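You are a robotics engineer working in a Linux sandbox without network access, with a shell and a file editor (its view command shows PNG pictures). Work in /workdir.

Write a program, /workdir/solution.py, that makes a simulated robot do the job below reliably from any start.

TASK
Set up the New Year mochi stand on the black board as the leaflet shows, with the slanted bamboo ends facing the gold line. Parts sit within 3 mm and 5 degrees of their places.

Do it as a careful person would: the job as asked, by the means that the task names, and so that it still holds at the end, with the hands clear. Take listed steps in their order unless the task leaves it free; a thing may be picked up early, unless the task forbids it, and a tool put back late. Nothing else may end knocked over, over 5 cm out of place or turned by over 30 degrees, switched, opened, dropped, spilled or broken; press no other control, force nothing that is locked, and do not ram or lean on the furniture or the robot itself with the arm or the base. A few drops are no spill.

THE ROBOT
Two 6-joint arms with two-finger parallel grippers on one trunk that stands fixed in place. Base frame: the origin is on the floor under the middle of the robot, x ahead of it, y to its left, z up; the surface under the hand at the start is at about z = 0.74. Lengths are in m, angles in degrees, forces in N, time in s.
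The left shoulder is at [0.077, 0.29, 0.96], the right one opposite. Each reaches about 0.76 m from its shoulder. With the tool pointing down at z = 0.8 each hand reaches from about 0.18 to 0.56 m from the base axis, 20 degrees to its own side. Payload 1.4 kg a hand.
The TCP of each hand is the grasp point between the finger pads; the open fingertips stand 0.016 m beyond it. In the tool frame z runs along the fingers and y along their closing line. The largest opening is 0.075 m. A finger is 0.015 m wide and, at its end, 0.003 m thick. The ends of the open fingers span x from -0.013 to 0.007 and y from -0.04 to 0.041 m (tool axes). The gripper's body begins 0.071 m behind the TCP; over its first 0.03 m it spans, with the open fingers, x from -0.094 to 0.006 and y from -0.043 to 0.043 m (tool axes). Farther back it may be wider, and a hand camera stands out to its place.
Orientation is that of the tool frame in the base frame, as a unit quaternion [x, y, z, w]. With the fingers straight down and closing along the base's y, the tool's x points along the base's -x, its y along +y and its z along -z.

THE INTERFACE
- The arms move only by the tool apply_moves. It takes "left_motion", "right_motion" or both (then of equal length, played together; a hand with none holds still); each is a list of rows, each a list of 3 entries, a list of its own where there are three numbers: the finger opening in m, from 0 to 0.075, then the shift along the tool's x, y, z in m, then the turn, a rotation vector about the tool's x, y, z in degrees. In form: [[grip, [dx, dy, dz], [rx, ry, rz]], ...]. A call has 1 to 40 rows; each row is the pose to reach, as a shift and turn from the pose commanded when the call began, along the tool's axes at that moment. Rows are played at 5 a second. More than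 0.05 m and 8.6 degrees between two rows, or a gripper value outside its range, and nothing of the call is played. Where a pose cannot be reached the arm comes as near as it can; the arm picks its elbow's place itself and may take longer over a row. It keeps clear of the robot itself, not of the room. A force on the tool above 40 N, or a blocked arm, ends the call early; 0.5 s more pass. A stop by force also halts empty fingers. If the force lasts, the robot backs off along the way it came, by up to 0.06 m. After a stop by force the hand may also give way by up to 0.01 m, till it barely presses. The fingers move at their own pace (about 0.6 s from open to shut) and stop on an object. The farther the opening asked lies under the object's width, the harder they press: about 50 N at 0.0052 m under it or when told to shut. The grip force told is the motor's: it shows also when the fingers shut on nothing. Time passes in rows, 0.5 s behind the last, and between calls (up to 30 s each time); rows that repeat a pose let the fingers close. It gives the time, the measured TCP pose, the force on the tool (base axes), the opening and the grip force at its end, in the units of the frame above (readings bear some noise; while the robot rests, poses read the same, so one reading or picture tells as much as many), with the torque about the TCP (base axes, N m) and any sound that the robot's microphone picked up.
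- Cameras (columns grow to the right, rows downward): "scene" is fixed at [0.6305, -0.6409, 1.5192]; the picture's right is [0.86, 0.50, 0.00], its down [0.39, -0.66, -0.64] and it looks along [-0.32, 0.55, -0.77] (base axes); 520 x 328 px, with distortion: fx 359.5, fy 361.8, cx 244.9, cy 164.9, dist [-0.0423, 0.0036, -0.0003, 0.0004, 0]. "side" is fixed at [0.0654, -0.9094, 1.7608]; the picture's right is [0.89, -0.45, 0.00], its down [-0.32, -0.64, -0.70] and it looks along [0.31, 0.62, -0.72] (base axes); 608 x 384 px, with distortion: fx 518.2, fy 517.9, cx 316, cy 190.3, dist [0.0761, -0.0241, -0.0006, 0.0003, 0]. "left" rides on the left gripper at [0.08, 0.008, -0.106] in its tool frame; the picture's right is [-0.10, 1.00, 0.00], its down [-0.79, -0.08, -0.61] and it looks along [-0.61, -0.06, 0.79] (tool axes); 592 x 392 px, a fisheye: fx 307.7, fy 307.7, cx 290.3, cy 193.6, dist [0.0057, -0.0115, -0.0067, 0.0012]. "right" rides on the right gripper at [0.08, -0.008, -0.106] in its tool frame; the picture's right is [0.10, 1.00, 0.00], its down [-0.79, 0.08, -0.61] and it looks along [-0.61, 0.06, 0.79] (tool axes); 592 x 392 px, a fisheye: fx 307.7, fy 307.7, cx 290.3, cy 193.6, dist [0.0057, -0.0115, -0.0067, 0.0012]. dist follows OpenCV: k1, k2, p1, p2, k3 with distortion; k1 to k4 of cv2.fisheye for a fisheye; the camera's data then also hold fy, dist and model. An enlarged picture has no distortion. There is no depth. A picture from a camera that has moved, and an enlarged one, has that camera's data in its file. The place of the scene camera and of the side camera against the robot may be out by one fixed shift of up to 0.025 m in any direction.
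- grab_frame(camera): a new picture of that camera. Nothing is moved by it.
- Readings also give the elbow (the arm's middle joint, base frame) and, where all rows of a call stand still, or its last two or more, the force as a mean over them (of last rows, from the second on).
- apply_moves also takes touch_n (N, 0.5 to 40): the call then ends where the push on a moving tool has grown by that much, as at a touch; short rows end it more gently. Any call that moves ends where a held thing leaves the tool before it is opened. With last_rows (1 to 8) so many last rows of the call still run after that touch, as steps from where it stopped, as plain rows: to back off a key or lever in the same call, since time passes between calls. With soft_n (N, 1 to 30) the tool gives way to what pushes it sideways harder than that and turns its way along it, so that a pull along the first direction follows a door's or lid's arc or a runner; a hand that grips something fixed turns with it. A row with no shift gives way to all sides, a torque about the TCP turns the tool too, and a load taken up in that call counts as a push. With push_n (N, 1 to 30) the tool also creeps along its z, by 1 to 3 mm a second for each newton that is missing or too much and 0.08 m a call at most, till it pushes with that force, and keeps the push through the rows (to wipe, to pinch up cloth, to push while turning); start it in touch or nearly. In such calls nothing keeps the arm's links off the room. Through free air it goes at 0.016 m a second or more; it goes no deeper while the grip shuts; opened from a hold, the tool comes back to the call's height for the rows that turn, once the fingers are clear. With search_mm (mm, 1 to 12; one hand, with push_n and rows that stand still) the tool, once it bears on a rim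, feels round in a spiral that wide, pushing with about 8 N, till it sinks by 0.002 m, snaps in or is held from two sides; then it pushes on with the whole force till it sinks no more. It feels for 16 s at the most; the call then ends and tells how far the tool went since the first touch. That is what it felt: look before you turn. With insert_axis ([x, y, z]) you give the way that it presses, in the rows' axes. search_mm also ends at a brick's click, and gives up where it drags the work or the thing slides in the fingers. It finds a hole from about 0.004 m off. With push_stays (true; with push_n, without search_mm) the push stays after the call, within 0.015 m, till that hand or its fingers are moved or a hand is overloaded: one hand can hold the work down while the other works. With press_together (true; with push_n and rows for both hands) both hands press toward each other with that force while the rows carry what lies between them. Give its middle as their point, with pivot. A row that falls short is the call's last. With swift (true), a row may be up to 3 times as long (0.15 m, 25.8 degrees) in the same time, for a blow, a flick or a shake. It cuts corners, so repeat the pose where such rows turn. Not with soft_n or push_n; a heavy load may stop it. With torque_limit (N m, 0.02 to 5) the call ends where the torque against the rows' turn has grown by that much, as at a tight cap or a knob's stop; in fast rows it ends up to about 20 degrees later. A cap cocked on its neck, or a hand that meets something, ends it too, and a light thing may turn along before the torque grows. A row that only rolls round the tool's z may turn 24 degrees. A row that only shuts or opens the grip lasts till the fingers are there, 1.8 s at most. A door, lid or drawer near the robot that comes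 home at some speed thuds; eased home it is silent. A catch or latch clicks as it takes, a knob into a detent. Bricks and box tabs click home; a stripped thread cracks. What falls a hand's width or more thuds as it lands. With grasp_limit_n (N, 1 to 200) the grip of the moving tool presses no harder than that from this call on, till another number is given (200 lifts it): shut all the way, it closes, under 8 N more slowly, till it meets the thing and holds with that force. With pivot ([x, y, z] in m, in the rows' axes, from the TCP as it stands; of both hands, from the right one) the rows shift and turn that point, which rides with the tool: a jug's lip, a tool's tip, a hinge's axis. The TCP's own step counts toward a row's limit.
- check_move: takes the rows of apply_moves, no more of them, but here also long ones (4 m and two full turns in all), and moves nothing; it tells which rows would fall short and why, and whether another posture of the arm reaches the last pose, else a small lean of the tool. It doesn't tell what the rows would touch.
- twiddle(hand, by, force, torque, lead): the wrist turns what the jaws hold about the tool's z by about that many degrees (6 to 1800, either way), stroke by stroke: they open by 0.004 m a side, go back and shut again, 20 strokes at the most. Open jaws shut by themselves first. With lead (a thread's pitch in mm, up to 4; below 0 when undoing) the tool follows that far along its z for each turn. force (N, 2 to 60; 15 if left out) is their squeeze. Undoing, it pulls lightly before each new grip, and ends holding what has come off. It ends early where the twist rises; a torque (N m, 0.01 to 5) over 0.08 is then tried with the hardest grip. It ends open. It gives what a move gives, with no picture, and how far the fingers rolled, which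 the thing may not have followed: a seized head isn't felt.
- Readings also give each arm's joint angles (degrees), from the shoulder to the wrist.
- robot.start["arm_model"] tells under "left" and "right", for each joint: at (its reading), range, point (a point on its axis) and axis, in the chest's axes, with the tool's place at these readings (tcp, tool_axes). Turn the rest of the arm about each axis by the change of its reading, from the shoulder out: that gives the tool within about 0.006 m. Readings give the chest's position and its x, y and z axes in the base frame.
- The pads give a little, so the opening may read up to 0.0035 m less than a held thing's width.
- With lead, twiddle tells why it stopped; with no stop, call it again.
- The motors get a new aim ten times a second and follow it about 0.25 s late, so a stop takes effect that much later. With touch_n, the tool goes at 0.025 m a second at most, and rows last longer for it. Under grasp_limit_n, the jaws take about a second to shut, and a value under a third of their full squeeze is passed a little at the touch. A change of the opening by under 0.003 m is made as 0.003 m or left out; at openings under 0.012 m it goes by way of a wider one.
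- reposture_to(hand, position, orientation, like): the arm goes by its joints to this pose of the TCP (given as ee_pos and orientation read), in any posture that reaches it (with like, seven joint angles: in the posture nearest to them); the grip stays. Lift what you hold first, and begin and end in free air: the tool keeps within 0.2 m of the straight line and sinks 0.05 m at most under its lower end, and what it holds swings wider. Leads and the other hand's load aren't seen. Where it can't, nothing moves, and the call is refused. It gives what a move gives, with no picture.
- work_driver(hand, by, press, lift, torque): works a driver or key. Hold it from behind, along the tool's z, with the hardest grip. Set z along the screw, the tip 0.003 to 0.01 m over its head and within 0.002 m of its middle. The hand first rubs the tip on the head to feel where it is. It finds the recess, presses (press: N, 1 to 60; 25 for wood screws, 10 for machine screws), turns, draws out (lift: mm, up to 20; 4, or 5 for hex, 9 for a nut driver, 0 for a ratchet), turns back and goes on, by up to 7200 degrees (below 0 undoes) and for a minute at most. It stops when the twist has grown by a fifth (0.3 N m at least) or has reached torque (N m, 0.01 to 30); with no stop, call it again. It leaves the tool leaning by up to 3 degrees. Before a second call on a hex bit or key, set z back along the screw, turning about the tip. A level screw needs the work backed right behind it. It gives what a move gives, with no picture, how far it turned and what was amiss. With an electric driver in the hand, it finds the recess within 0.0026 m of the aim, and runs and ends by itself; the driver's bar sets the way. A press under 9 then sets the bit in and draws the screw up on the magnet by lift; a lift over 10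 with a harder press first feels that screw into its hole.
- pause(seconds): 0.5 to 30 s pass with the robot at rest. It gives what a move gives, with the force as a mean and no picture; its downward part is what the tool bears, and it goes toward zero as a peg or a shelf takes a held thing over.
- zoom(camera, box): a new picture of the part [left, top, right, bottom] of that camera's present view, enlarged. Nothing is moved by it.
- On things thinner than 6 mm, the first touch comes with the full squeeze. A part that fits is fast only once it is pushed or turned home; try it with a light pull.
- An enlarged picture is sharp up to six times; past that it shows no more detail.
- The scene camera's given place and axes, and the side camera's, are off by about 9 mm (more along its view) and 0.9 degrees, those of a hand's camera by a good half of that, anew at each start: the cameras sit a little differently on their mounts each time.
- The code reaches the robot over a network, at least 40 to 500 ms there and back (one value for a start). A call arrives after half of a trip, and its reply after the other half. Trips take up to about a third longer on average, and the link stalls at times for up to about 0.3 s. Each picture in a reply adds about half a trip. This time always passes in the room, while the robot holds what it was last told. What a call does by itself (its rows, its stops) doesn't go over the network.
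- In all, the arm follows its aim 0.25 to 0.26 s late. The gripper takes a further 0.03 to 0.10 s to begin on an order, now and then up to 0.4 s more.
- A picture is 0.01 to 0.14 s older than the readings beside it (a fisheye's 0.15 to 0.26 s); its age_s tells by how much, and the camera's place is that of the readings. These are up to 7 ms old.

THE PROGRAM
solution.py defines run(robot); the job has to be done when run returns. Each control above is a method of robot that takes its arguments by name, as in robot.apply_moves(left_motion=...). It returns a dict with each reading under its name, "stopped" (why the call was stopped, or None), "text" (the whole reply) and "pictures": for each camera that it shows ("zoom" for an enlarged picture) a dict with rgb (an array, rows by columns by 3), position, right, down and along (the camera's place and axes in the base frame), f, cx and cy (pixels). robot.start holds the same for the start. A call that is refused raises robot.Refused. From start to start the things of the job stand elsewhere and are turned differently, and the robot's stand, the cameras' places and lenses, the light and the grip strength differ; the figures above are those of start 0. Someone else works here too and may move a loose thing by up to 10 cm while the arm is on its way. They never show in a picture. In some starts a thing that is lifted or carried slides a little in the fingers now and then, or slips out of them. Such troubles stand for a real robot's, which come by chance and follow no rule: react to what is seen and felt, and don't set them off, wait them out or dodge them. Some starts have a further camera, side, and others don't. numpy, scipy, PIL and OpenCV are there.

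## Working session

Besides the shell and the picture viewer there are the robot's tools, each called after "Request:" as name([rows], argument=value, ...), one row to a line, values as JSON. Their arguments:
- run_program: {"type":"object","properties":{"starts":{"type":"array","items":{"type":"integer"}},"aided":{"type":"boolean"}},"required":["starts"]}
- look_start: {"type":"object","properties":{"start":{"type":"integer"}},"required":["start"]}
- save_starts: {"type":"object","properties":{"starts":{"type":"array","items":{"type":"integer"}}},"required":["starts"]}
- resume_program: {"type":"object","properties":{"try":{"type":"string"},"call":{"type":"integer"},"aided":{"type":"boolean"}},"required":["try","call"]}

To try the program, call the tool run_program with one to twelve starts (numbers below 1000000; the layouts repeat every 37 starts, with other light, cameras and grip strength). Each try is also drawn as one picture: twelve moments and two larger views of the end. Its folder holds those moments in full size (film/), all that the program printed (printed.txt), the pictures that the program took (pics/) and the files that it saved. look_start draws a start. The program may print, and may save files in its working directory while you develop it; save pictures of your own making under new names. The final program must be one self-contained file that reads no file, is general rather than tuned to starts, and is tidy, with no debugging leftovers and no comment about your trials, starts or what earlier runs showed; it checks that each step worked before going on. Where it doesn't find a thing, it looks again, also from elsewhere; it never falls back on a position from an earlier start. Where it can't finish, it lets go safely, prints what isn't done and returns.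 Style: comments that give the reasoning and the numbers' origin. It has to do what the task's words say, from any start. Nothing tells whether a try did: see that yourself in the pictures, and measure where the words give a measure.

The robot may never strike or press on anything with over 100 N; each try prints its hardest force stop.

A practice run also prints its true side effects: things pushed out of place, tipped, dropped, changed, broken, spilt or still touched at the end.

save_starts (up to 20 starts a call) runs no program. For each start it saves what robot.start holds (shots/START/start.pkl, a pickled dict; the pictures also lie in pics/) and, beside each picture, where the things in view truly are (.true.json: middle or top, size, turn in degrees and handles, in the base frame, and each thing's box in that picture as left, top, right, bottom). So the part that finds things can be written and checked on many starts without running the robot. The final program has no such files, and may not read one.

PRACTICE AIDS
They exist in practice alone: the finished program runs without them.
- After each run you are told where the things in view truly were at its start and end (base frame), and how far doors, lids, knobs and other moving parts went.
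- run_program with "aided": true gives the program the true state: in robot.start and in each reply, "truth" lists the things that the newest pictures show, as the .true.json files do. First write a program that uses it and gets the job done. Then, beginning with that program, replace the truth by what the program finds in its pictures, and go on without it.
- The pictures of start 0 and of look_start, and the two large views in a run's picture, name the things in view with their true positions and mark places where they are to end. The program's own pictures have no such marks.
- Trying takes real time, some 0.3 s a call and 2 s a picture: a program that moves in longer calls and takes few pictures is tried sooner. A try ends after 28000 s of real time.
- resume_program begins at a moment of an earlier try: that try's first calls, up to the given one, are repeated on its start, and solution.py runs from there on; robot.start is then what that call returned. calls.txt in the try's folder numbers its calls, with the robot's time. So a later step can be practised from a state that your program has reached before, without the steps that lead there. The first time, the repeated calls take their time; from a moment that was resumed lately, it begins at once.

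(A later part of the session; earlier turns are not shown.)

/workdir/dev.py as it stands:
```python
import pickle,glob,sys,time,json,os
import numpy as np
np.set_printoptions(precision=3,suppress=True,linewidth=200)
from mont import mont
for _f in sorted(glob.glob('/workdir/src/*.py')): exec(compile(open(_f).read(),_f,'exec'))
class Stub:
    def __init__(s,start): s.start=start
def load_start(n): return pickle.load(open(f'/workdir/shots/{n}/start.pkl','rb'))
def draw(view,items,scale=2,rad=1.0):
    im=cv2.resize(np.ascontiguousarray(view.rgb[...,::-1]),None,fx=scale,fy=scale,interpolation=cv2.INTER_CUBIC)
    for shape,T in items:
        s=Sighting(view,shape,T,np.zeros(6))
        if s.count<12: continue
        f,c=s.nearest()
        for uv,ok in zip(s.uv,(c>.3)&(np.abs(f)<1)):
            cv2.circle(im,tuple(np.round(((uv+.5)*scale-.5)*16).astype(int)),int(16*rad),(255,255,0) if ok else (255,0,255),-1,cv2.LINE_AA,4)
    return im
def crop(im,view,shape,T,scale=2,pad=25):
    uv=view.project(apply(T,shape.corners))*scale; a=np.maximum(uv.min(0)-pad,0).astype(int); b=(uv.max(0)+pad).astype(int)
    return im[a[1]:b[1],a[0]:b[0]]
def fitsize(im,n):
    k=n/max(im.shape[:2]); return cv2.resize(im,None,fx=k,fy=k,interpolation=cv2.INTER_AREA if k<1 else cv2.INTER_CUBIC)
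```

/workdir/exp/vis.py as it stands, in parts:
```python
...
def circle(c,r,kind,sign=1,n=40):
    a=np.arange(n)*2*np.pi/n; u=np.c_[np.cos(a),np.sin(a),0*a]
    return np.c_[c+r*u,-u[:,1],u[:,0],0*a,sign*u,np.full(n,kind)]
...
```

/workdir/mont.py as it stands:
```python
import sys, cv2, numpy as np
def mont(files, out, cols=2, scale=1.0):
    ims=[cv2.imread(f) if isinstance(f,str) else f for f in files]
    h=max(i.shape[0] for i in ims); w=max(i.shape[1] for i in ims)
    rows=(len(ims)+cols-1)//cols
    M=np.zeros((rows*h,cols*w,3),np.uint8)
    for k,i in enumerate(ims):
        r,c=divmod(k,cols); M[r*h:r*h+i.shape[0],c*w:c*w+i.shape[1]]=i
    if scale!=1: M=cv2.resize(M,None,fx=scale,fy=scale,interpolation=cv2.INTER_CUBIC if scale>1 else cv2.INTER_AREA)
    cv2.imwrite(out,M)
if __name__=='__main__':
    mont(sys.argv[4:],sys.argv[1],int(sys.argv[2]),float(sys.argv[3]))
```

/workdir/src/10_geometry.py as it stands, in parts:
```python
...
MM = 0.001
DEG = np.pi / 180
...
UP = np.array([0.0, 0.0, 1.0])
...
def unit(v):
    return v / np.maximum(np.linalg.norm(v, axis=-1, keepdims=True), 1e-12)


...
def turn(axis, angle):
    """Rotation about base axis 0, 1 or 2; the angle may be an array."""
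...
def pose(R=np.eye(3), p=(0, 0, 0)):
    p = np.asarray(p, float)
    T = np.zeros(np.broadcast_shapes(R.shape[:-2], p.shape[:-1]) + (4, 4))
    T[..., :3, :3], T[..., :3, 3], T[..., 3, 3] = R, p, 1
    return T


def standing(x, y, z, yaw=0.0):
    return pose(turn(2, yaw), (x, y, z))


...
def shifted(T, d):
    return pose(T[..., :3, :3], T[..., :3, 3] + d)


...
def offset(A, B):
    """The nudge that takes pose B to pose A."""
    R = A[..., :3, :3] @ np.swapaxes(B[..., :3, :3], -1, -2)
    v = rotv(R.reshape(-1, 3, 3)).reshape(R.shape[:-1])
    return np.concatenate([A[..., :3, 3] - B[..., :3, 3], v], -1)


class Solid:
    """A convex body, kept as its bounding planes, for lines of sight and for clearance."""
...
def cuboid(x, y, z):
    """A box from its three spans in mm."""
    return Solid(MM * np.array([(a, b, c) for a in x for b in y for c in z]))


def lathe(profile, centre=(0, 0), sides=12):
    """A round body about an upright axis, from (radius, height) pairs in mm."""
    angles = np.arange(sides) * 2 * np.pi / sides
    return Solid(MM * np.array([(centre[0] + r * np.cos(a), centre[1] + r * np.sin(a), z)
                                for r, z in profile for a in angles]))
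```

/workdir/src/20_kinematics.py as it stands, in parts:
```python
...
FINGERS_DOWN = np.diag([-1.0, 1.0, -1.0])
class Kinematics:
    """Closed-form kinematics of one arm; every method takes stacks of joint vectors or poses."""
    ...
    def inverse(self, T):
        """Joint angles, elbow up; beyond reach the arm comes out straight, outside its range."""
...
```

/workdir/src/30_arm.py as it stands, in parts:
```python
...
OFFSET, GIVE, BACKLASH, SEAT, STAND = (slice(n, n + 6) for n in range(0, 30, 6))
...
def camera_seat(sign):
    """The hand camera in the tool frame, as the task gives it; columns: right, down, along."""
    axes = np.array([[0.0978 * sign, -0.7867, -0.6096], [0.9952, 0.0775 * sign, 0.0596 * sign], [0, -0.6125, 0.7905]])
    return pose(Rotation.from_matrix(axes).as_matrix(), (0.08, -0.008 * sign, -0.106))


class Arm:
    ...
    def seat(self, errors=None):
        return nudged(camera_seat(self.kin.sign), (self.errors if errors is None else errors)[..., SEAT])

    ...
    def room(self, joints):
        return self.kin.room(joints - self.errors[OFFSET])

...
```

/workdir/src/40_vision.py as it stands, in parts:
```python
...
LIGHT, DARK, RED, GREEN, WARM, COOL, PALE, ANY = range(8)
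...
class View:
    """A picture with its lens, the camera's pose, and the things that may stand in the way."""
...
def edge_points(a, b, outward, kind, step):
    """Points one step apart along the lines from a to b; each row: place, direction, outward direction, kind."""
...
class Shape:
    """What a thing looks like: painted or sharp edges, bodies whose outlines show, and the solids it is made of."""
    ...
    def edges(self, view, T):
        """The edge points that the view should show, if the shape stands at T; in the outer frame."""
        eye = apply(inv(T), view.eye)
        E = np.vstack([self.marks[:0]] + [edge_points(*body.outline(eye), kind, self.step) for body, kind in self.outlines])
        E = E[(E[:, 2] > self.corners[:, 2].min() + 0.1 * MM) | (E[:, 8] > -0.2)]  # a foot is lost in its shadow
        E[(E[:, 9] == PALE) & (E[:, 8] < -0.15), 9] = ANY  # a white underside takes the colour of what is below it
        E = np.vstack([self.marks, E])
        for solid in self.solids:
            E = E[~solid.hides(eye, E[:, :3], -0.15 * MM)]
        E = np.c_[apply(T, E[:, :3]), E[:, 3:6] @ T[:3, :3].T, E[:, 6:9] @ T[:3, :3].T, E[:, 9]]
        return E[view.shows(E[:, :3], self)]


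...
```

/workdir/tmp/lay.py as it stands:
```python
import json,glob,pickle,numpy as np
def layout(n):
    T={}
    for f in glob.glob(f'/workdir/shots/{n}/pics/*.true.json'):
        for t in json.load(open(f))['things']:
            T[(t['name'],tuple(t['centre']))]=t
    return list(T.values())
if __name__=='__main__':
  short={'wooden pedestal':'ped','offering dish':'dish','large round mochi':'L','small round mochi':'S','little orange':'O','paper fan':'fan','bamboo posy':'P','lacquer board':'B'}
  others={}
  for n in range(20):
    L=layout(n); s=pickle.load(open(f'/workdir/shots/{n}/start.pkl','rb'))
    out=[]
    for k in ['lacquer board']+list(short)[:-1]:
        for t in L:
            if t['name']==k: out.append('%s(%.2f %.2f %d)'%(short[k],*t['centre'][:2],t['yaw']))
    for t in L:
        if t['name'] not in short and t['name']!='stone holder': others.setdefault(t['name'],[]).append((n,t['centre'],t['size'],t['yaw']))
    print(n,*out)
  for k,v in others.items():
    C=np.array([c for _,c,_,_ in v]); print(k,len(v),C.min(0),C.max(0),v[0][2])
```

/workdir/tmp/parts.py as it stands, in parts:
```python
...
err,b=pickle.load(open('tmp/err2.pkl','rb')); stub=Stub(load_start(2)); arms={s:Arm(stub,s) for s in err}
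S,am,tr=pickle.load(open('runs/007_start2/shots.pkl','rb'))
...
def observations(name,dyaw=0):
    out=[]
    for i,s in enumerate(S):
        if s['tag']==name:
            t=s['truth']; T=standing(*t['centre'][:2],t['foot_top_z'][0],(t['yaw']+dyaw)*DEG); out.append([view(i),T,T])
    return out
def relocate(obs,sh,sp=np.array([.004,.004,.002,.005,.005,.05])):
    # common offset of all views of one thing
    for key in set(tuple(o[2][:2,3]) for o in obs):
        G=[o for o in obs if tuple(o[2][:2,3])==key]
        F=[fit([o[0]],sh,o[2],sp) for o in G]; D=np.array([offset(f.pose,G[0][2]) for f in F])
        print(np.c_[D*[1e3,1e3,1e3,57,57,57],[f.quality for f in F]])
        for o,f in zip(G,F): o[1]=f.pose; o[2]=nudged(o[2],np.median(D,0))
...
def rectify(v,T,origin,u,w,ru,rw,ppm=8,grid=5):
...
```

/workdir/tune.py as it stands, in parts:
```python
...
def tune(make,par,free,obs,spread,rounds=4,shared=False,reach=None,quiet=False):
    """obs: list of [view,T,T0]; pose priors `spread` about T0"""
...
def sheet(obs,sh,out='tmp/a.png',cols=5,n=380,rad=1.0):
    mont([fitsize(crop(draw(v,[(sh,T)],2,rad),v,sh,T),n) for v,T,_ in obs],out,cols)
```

View /workdir/tmp/a.png

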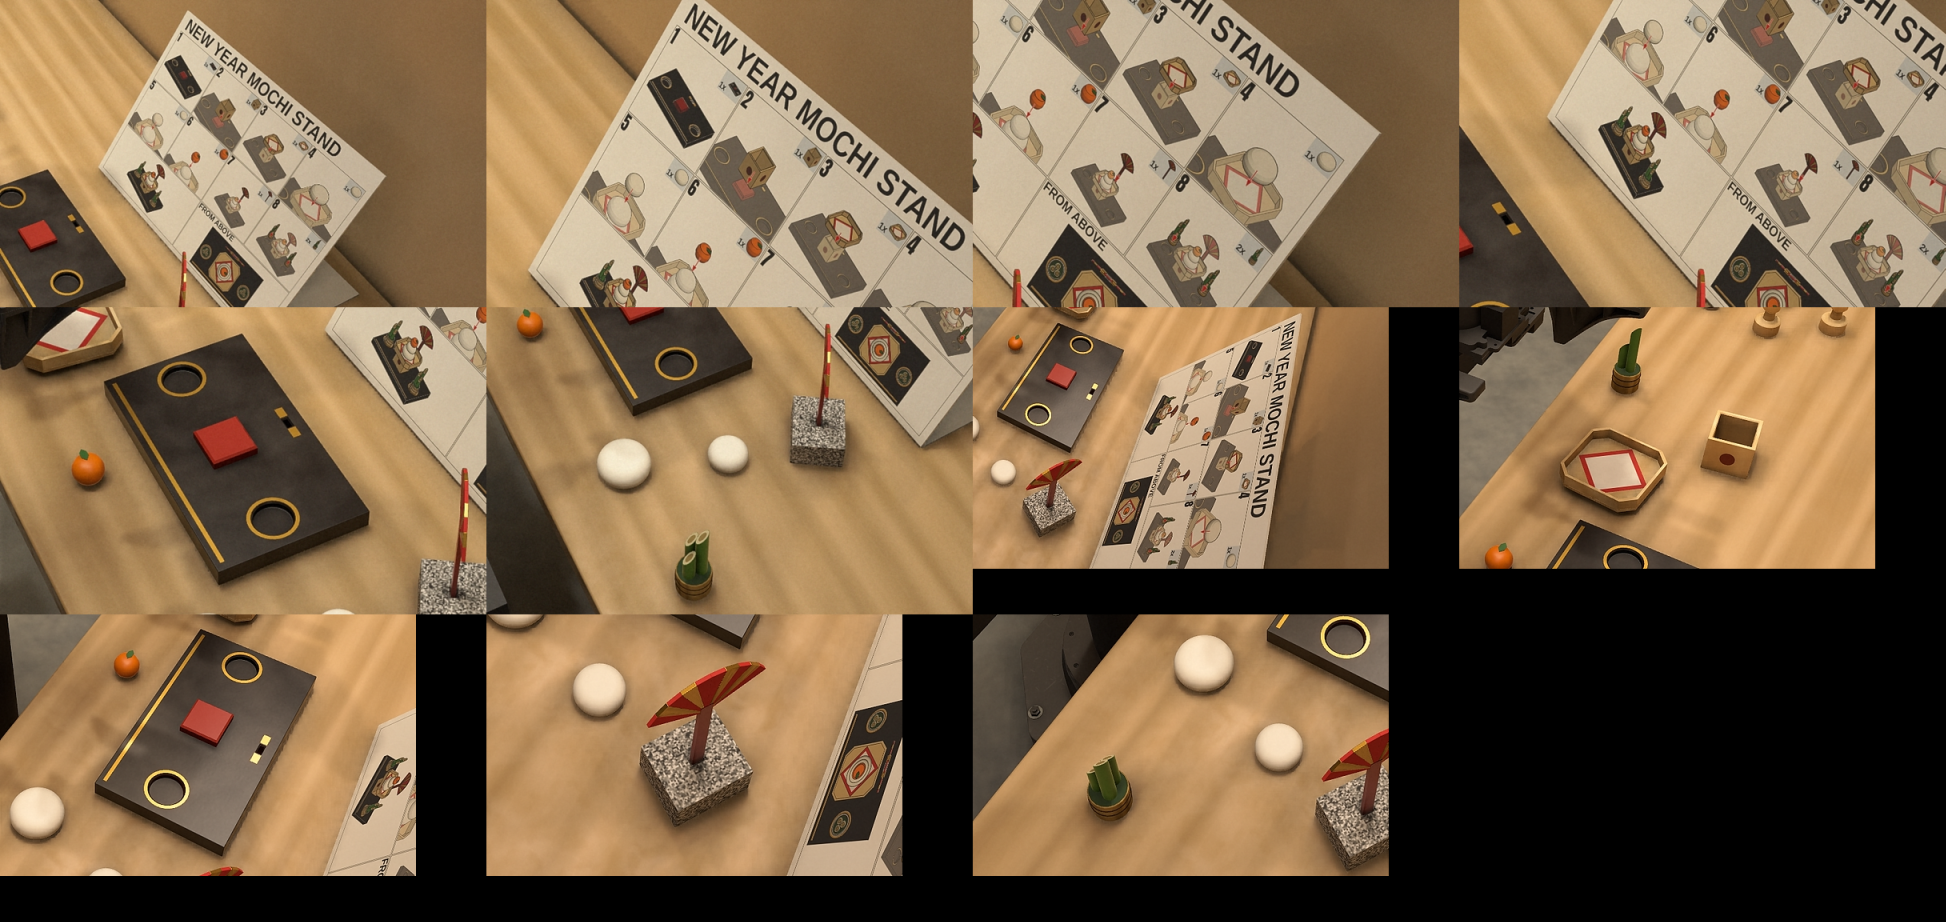

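```bash
cd /workdir; cat > tmp/f1.py <<'E'
import sys; sys.path.insert(0,'tmp')
from dev import *
from lay import layout
st=load_start(0); K={s:Kinematics(st,s) for s in('left','right')}
th=np.arange(-100,101,5)
def grasps(flip,depth=34):
    out=[]
    for t in th*DEG:
        # tool comes from -y for t>0
        R=turn(0,t)@turn(2,flip*np.pi/2)@FINGERS_DOWN
        a=np.clip(t,-45*DEG,45*DEG)
        out.append(pose(R,np.array([0,-depth*np.sin(a),108.3+depth*np.cos(a)])*MM))
    return np.array(out)
def ok(k,P,G,lift):
    r=np.minimum(*[k.room(k.inverse(shifted(P@G,[0,0,h]))) for h in(0,lift)])
    return r/DEG
def rng(m):
    return ''.join('#' if x>8 else '+' if x>3 else '.' if x>0 else ' ' for x in m)
print(' '*22,''.join('|' if t%30==0 else ' ' for t in th))
for n in range(20):
    L=layout(n); f=[t for t in L if t['name']=='paper fan'][0]; b=[t for t in L if t['name']=='lacquer board'][0]
    P=standing(*f['centre'][:2],.747,(f['yaw']+90)*DEG); Q=standing(b['centre'][0]+.06,b['centre'][1],.747)
    for flip in(1,-1):
        G=grasps(flip)
        print('%2d %2d'%(n,flip),'%.2f %.2f %3d'%(*f['centre'][:2],f['yaw']+90),'[%s]'%rng(ok(K['right'],P,G,.035)),'%.2f %5.2f'%tuple(Q[:2,3]),'[%s]'%rng(ok(K['right'],Q,G,.022)),'[%s]'%rng(ok(K['left'],Q,G,.022)))
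E
python3 tmp/f1.py
```

```text
                         |     |     |     |     |     |     |  
 0  1 0.55 -0.34 -32 [                      .##############+.  ] 0.52 -0.10 [                       +#############+   ] [                                         ]
 0 -1 0.55 -0.34 -32 [                    ++##############+    ] 0.52 -0.10 [                    .################+   ] [.###########                             ]
 1  1 0.58 -0.21   0 [                                         ] 0.57  0.06 [                                ########+] [     +#########                          ]
 1 -1 0.58 -0.21   0 [                                         ] 0.57  0.06 [                            ..           ] [  ++#######+                             ]
 2  1 0.53 -0.33  -6 [                 ..+++++++..             ] 0.57 -0.04 [                             .#######++  ] [          ...                            ]
 2 -1 0.53 -0.33  -6 [                ..++++++++..             ] 0.57 -0.04 [                          #########+     ] [.########+                               ]
 3  1 0.49 -0.30 -27 [                   +#################+   ] 0.52  0.01 [                          +############. ] [       .++++++++++.                      ]
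 3 -1 0.49 -0.30 -27 [                  .++################+   ] 0.52  0.01 [                       .++++++++.        ] [  #############                          ]
 4  1 0.49 -0.36  35 [                                         ] 0.52 -0.10 [                       +#############+   ] [                                         ]
 4 -1 0.49 -0.36  35 [  .#################+                    ] 0.52 -0.10 [                    .################+   ] [.###########                             ]
 5  1 0.70 -0.37 -14 [                                         ] 0.62 -0.10 [                                         ] [                                         ]
 5 -1 0.70 -0.37 -14 [                                         ] 0.62 -0.10 [                                         ] [ ###+                                    ]
 6  1 0.58 -0.21  -1 [                                         ] 0.57  0.06 [                                ########+] [     +#########                          ]
 6 -1 0.58 -0.21  -1 [                                         ] 0.57  0.06 [                            ..           ] [  ++#######+                             ]
 7  1 0.55 -0.24 -20 [                       +#############+.  ] 0.52 -0.04 [                         ############++  ] [            ....                         ]
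 7 -1 0.55 -0.24 -20 [                    ++###############    ] 0.52 -0.04 [                     .+###########+.     ] [ +###########                            ]
 8  1 0.49 -0.34 -18 [                 .+##############+.      ] 0.52 -0.10 [                       +#############+   ] [                                         ]
 8 -1 0.49 -0.34 -18 [               .++################+      ] 0.52 -0.10 [                    .################+   ] [.###########                             ]
 9  1 0.53 -0.24 -11 [                     .+#############+    ] 0.52 -0.04 [                         ############++  ] [            ....                         ]
 9 -1 0.53 -0.24 -11 [                   ++###############+    ] 0.52 -0.04 [                     .+###########+.     ] [ +###########                            ]
10  1 0.59 -0.32 -24 [                           ##########+   ] 0.52 -0.04 [                         ############++  ] [            ....                         ]
10 -1 0.59 -0.32 -24 [                       .+############+   ] 0.52 -0.04 [                     .+###########+.     ] [ +###########                            ]
11  1 0.64 -0.27  -5 [                                         ] 0.57  0.01 [                              +######### ] [       .++####                           ]
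11 -1 0.64 -0.27  -5 [                                         ] 0.57  0.01 [                           ++++++.       ] [ +########+                              ]
12  1 0.58 -0.20   7 [                                         ] 0.57  0.06 [                                ########+] [     +#########                          ]
12 -1 0.58 -0.20   7 [                                         ] 0.57  0.06 [                            ..           ] [  ++#######+                             ]
13  1 0.60 -0.32  33 [         ..++++...                       ] 0.52 -0.04 [                         ############++  ] [            ....                         ]
13 -1 0.60 -0.32  33 [ .#############                          ] 0.52 -0.04 [                     .+###########+.     ] [ +###########                            ]
14  1 0.55 -0.33 -29 [                       +#############+.  ] 0.52 -0.04 [                         ############++  ] [            ....                         ]
14 -1 0.55 -0.33 -29 [                    .################+   ] 0.52 -0.04 [                     .+###########+.     ] [ +###########                            ]
15  1 0.61 -0.34 -32 [                            ##########+  ] 0.62 -0.10 [                                         ] [                                         ]
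15 -1 0.61 -0.34 -32 [                        .#########+      ] 0.62 -0.10 [                                         ] [ ###+                                    ]
16  1 0.45 -0.24  -9 [               .++#################.     ] 0.52 -0.04 [                         ############++  ] [            ....                         ]
16 -1 0.45 -0.24  -9 [               .++##################+    ] 0.52 -0.04 [                     .+###########+.     ] [ +###########                            ]
17  1 0.53 -0.24   6 [                 ...+++...               ] 0.57  0.01 [                              +######### ] [       .++####                           ]
17 -1 0.53 -0.24   6 [                ...++++..                ] 0.57  0.01 [                           ++++++.       ] [ +########+                              ]
18  1 0.50 -0.20 -26 [                     +################+  ] 0.57  0.01 [                              +######### ] [       .++####                           ]
18 -1 0.50 -0.20 -26 [                         ...++..         ] 0.57  0.01 [                           ++++++.       ] [ +########+                              ]
19  1 0.51 -0.20   1 [                   .++##########+.       ] 0.52  0.10 [                             +##########+] [   +################+                    ]
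19 -1 0.51 -0.20   1 [                 .++############+.       ] 0.52  0.10 [                                         ] [   +#############+                       ]
```

```bash
cd /workdir; ls runs/007_start*/ runs/006_start*; cat > tmp/t9.py <<'E'
from parts import *
A=[]
for name in('large round mochi','small round mochi'):
  for v,T,_ in observations(name):
    d=v.eye-T[:3,3]; el=np.arctan2(d[2],np.hypot(*d[:2])); h=np.r_[unit(d[:2]),0]; u=np.cross(UP,h); w=np.cross(unit(d),u)
    im=rectify(v,T,[0,0,10],u,w,(-36,36),(-36,36),5.2)
    cv2.putText(im,'%.0f deg %.0f'%(el/DEG,np.linalg.norm(d)/MM),(100,360),0,.6,(0,0,0),2); A.append(im)
mont(A,'tmp/a.png',5)
E
cd /workdir; PYTHONPATH=$PYTHONPATH:/workdir/tmp python3 tmp/t9.py
```

```text
runs/006_start0:
calls.txt
film
film.png
pics
printed.txt
shots.pkl
solution.py

runs/006_start2:
calls.txt
film
film.png
pics
printed.txt
shots.pkl
solution.py

runs/006_start3:
calls.txt
film
film.png
pics
printed.txt
shots.pkl
solution.py

runs/007_start0/:
calls.txt
film
film.png
pics
printed.txt
solution.py

runs/007_start2/:
calls.txt
film
film.png
pics
printed.txt
shots.pkl
solution.py

runs/007_start9/:
calls.txt
film
film.png
pics
printed.txt
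solution.py
```

View /workdir/tmp/a.png

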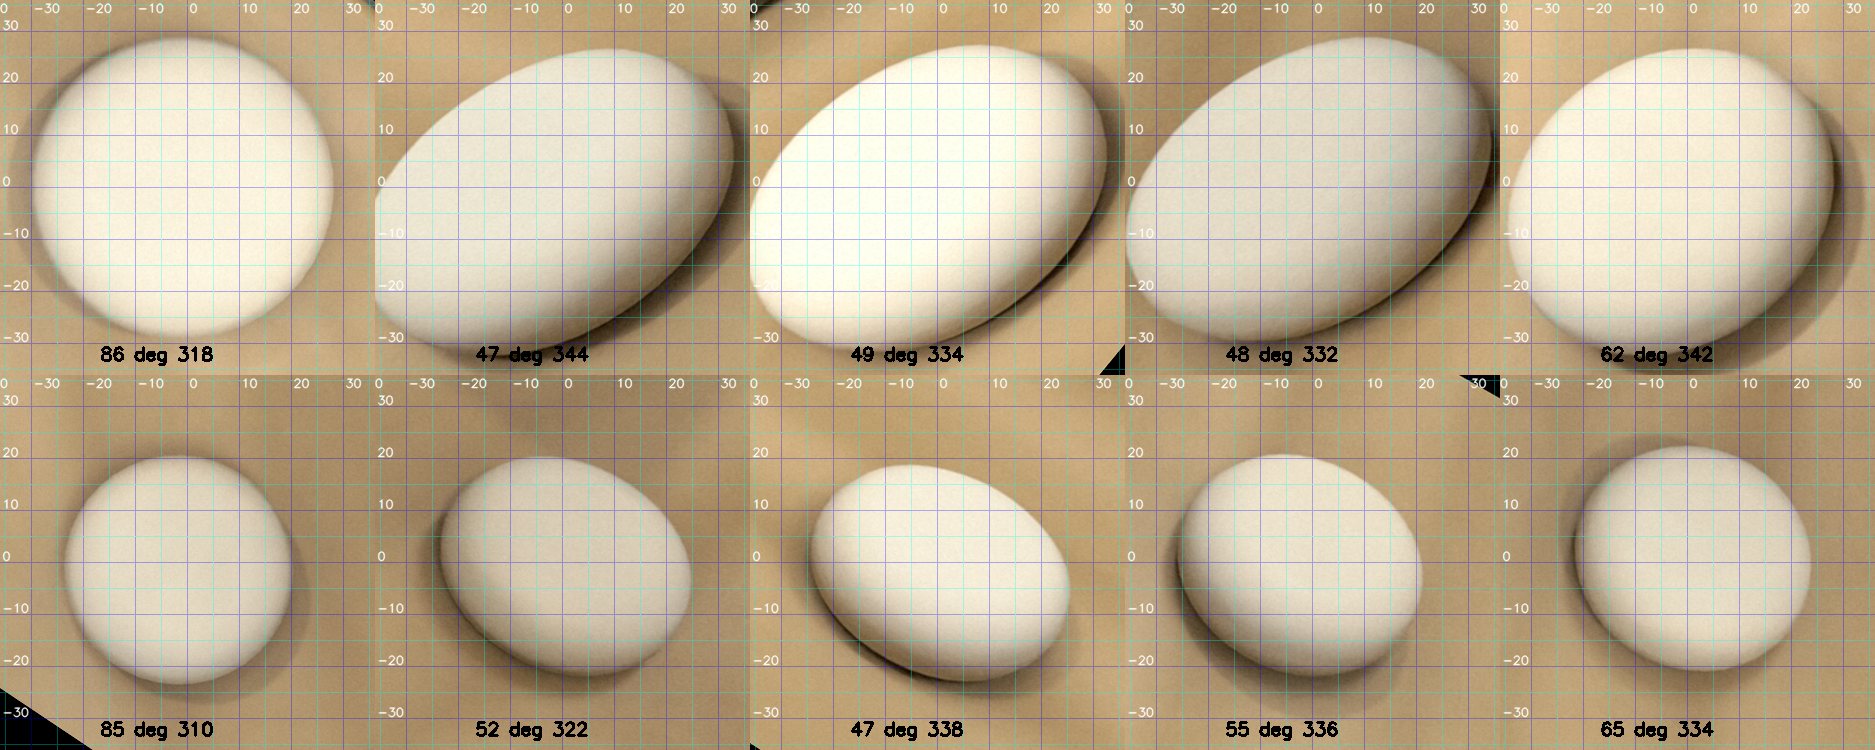

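```bash
cd /workdir; sed -i 's/E\[(E\[:, 9\] == PALE) & (E\[:, 8\] < -0.15), 9\] = ANY  # a white underside takes the colour of what is below it/E[(E[:, 9] == PALE) \& (E[:, 8] < -0.15), 9] = LIGHT  # a white underside takes on the colour below it/' src/40_vision.py; grep -n "white underside" src/40_vision.py; cat > tmp/t9.py <<'E'
from parts import *
A=[]
sp=np.array([.002,.002,.001,.003,.003,.001])
def mochi(R,H):
    def make(p):
        p=NS(**p); a=np.linspace(0,np.pi/2,7); e=p.e/10
        top=[(p.rt+(p.R-p.rt)*np.cos(t)**e,p.zm+(p.H-p.zm)*np.sin(t)**e) for t in a[1:]]
        low=[(p.rb+(p.R-p.rb)*np.cos(t),p.zm-p.zm*np.sin(t)) for t in a[::-2]]
        body=lathe(low+top,sides=40)
        return Shape([body],[],[(body,PALE)],1.5)
    return make,dict(R=R,H=H,zm=.35*H,rt=.45*R,rb=.85*R,e=10)
for name,R,H in(('large round mochi',29,23),('small round mochi',22,19)):
    make,par=mochi(R,H); obs=observations(name); relocate(obs,make(par),sp)
    par=tune(make,par,['R','zm','rt','rb'],obs,[.001,.001,.0002,.003,.003,.001],8,quiet=True); relocate(obs,make(par),sp)
    for v,T,_ in obs:
        T=pose(p=T[:3,3]); d=v.eye-T[:3,3]-[0,0,.01]; el=np.arctan2(d[2],np.hypot(*d[:2])); h=np.r_[unit(d[:2]),0]; u=np.cross(UP,h); w=np.cross(unit(d),u)
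        im=rectify(v,T,[0,0,10],u,w,(-36,36),(-36,36),5.2,200)
        P=make(par).edges(v,T)[:,:3]; r=P-v.eye; P=v.eye+r*((-d@unit(d))/(r@unit(d)))[:,None]-T[:3,3]-[0,0,.01]
        for p in P/MM: cv2.circle(im,(int(round((p@u+36)*5.2)),int(round((36-p@w)*5.2))),1,(255,0,0),-1)
        cv2.putText(im,'%.0f deg %.0f'%(el/DEG,np.linalg.norm(d)/MM),(100,360),0,.6,(0,0,0),2); A.append(im)
mont(A,'tmp/a.png',5)
E
python3 tmp/t9.py
```

```text
113:        E[(E[:, 9] == PALE) & (E[:, 8] < -0.15), 9] = LIGHT  # a white underside takes on the colour below it
[[ 0.45  -0.762 -0.01   0.007 -0.001 -0.     0.795]
 [-1.314 -0.852  2.252  0.105 -0.055 -0.001  0.524]
 [-1.906  0.318  3.507  0.067 -0.193  0.001  0.669]
 [-1.695 -0.318  3.046 -0.072 -0.111  0.001  0.651]
 [-2.037 -1.348  2.789  0.128  0.112 -0.001  0.733]]
{'R': 28.72, 'zm': 8.85, 'rt': 13.59, 'rb': 26.09} q [0.77 0.71 0.69 0.8  0.76] rms 0.418
[[ 2.134  0.203 -0.522  0.002 -0.011 -0.002  0.762]
 [ 0.384  0.06  -0.158 -0.04   0.043  0.     0.727]
 [ 0.308  1.126  0.574  0.008  0.072 -0.001  0.717]
 [ 0.183  0.255  0.446  0.032  0.08   0.     0.771]
 [-0.279 -0.599  0.023  0.008  0.009 -0.001  0.757]]
[[-2.016 -0.762  2.974  0.016 -0.002  0.001  0.846]
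 [ 0.662 -2.688  0.327  0.033  0.05   0.     0.675]
 [-1.211 -0.571  2.408  0.011 -0.062  0.     0.802]
 [-1.673  1.625 -0.486 -0.01   0.019  0.     0.736]
 [-0.551 -1.658  2.93  -0.064  0.019  0.001  0.892]]
{'R': 22.0, 'zm': 7.63, 'rt': 8.66, 'rb': 19.54} q [0.81 0.8  0.94 0.72 0.84] rms 0.351
[[-0.823 -0.01  -0.072  0.018  0.009  0.001  0.83 ]
 [ 1.37   0.077 -0.174 -0.027 -0.012  0.     0.787]
 [ 0.457  0.223 -0.203  0.004  0.034  0.001  0.925]
 [-1.163  0.041 -0.149  0.03  -0.006  0.     0.749]
 [ 0.586 -0.997  0.156 -0.011  0.007  0.     0.802]]
```

View /workdir/tmp/a.png

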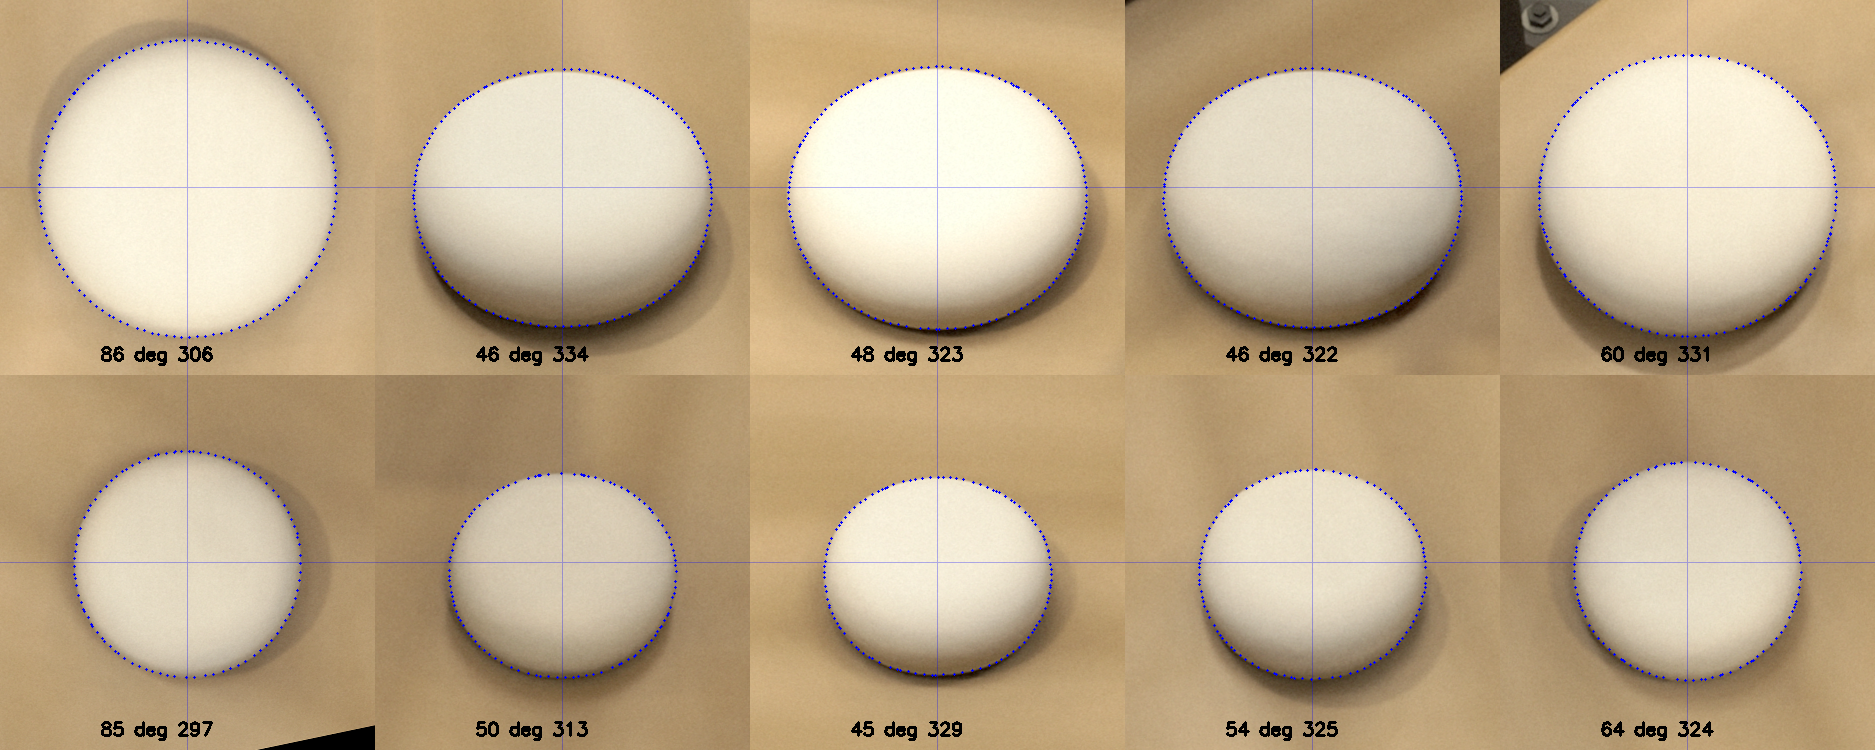

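```bash
cd /workdir; cat > tmp/t10.py <<'E'
from parts import *
A=[]
for i in(20,54):
    s=S[i]; a=arms[s['side']]; a.errors=err[a.side]; v=View(s['pic'],a.seat()); print(s['w'],s['side'],a.errors[SEAT]*[1e3,1e3,1e3,57,57,57])
    A.append(cv2.resize(s['pic']['rgb'][...,::-1],None,fx=1.5,fy=1.5))
for n in(1,2):
    p=load_start(n)['pictures']['left']; A.append(cv2.resize((255*(p['rgb'][...,::-1]/255)**.6).astype(np.uint8),None,fx=1.5,fy=1.5,interpolation=cv2.INTER_CUBIC))
mont(A,'tmp/a.png',2)
E
python3 tmp/t10.py
```

```text
0.075 left [ 5.419 -0.116 -6.535  0.071 -0.263  0.086]
0.075 right [-0.525 -3.152 -5.163 -0.331  0.423  0.194]
```

View /workdir/tmp/a.png

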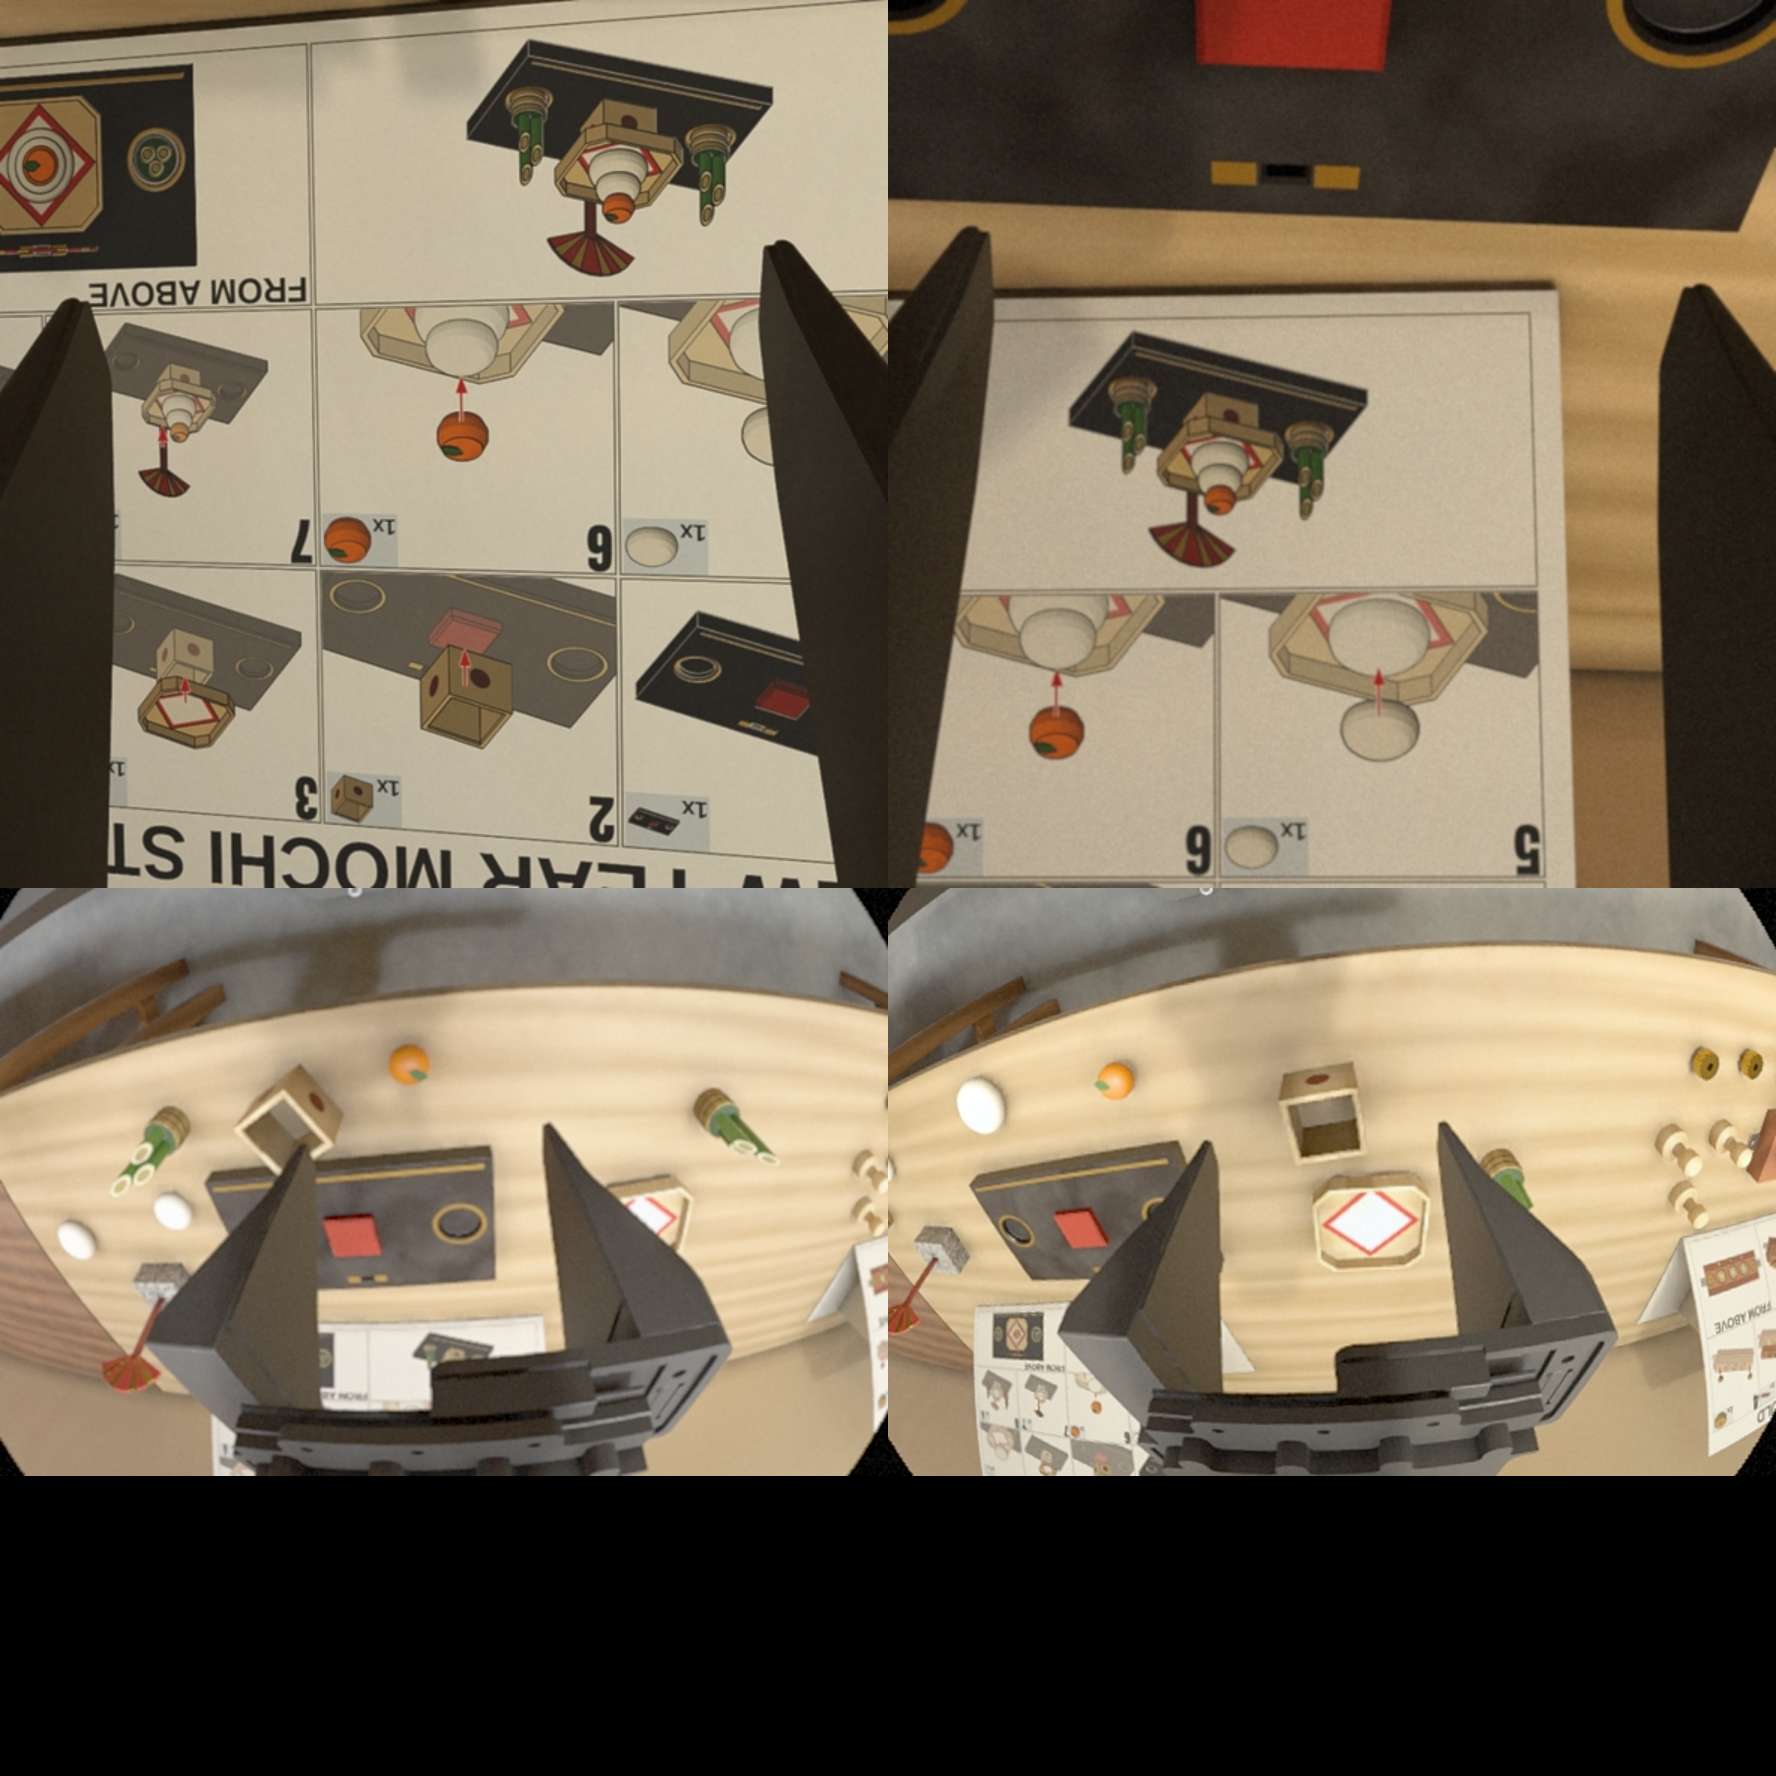

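```bash
cd /workdir; cat > tmp/t11.py <<'E'
from parts import *
def fingers(p):
    p=NS(**p)
    sol=[Solid(MM*np.array([(x,s*(37.5+y),z) for x,y,z in((7,0,p.zt),(7,p.tt,p.zt),(p.xt,0,p.zi),(p.xt,p.tt,p.zi),(7,0,-35),(7,p.to,-35),(p.xi,0,-35),(p.xi,p.to-5,-35))])) for s in(1,-1)]
    marks=[]
    for s in(1,-1):
        P=MM*np.array([(p.xi,s*37.5,-35),(p.xt,s*37.5,p.zi),(7,s*37.5,p.zt),(7,s*(37.5+p.tt),p.zt),(7,s*(37.5+p.to),-35)])
        out=unit(np.array([(-1,0,1),(0,0,1),(0,0,1),(0,s,.3)],float))
        marks+=[edge_points(P[i:i+1],P[i+1:i+2],out[i:i+1],DARK,st*MM) for i,st in enumerate((2,.8,.4,1.5))]
    sh=Shape([cuboid((-5,5),(-5,5),(-60,-50))],marks); sh.corners=np.vstack([s.points for s in sol]); return sh
par=dict(zt=13,zi=13,tt=3,xt=-6,xi=-48,to=17)
obs=[]
for n in range(20):
    st=load_start(n)
    for s,sg in(('left',-1),('right',1)): obs.append([View(st['pictures'][s],camera_seat(sg)),np.eye(4),np.eye(4)])
sp=[.005]*3+[.5*DEG]*3
for it in range(4):
    par=tune(fingers,par,list(par),obs,sp,3,quiet=True)
    D=np.array([offset(o[1],np.eye(4)) for o in obs])*[1e3,1e3,1e3,57,57,57]; print(D[::2].mean(0),D[1::2].mean(0),D.std(0))
sheet(obs[:4],fingers(par),cols=2,n=800)
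for i in(20,54):
    s=S[i]; a=arms[s['side']]; a.errors=err[a.side]; v=View(s['pic'],a.seat()); f=fit([v],fingers(par),np.eye(4),sp); print(offset(f.pose,np.eye(4))*[1e3,1e3,1e3,57,57,57],f.quality)
E
python3 tmp/t11.py
```

```text
{'zt': 13.37, 'zi': 13.26, 'tt': 1.52, 'xt': -5.67, 'xi': -43.5, 'to': 16.37} q 0.54 rms 0.532
[ 0.471 -1.819 -0.659  0.205 -0.482 -1.076] [-0.107 -1.365 -0.026  0.256 -0.113 -0.272] [5.113 2.913 4.581 0.37  0.457 0.715]
{'zt': 15.26, 'zi': 14.97, 'tt': 1.43, 'xt': -6.26, 'xi': -40.1, 'to': 16.73} q 0.66 rms 0.441
[-0.019 -1.25   0.762  0.11  -0.349 -0.387] [-0.449 -1.543 -0.614  0.053 -0.297  0.032] [4.868 2.919 4.715 0.321 0.26  0.365]
{'zt': 15.05, 'zi': 14.58, 'tt': 1.44, 'xt': -6.41, 'xi': -39.62, 'to': 16.47} q 0.66 rms 0.43
[-0.229 -1.109  1.136  0.31  -0.119 -0.137] [-0.226 -1.429 -1.111 -0.096 -0.047 -0.046] [5.182 2.936 4.997 0.389 0.286 0.318]
{'zt': 15.1, 'zi': 14.56, 'tt': 1.49, 'xt': -6.44, 'xi': -39.66, 'to': 16.38} q 0.66 rms 0.429
[-0.233 -1.08   1.192  0.351 -0.079 -0.075] [-0.23  -1.44  -1.099 -0.121 -0.021 -0.07 ] [5.187 2.932 5.021 0.414 0.29  0.31 ]
[-0.616 -0.073 -0.669  0.026 -0.334 -0.05 ] 0.6042337370700523
[-1.361  0.091 -1.067 -0.36  -0.171  0.114] 0.6248008567745946
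```

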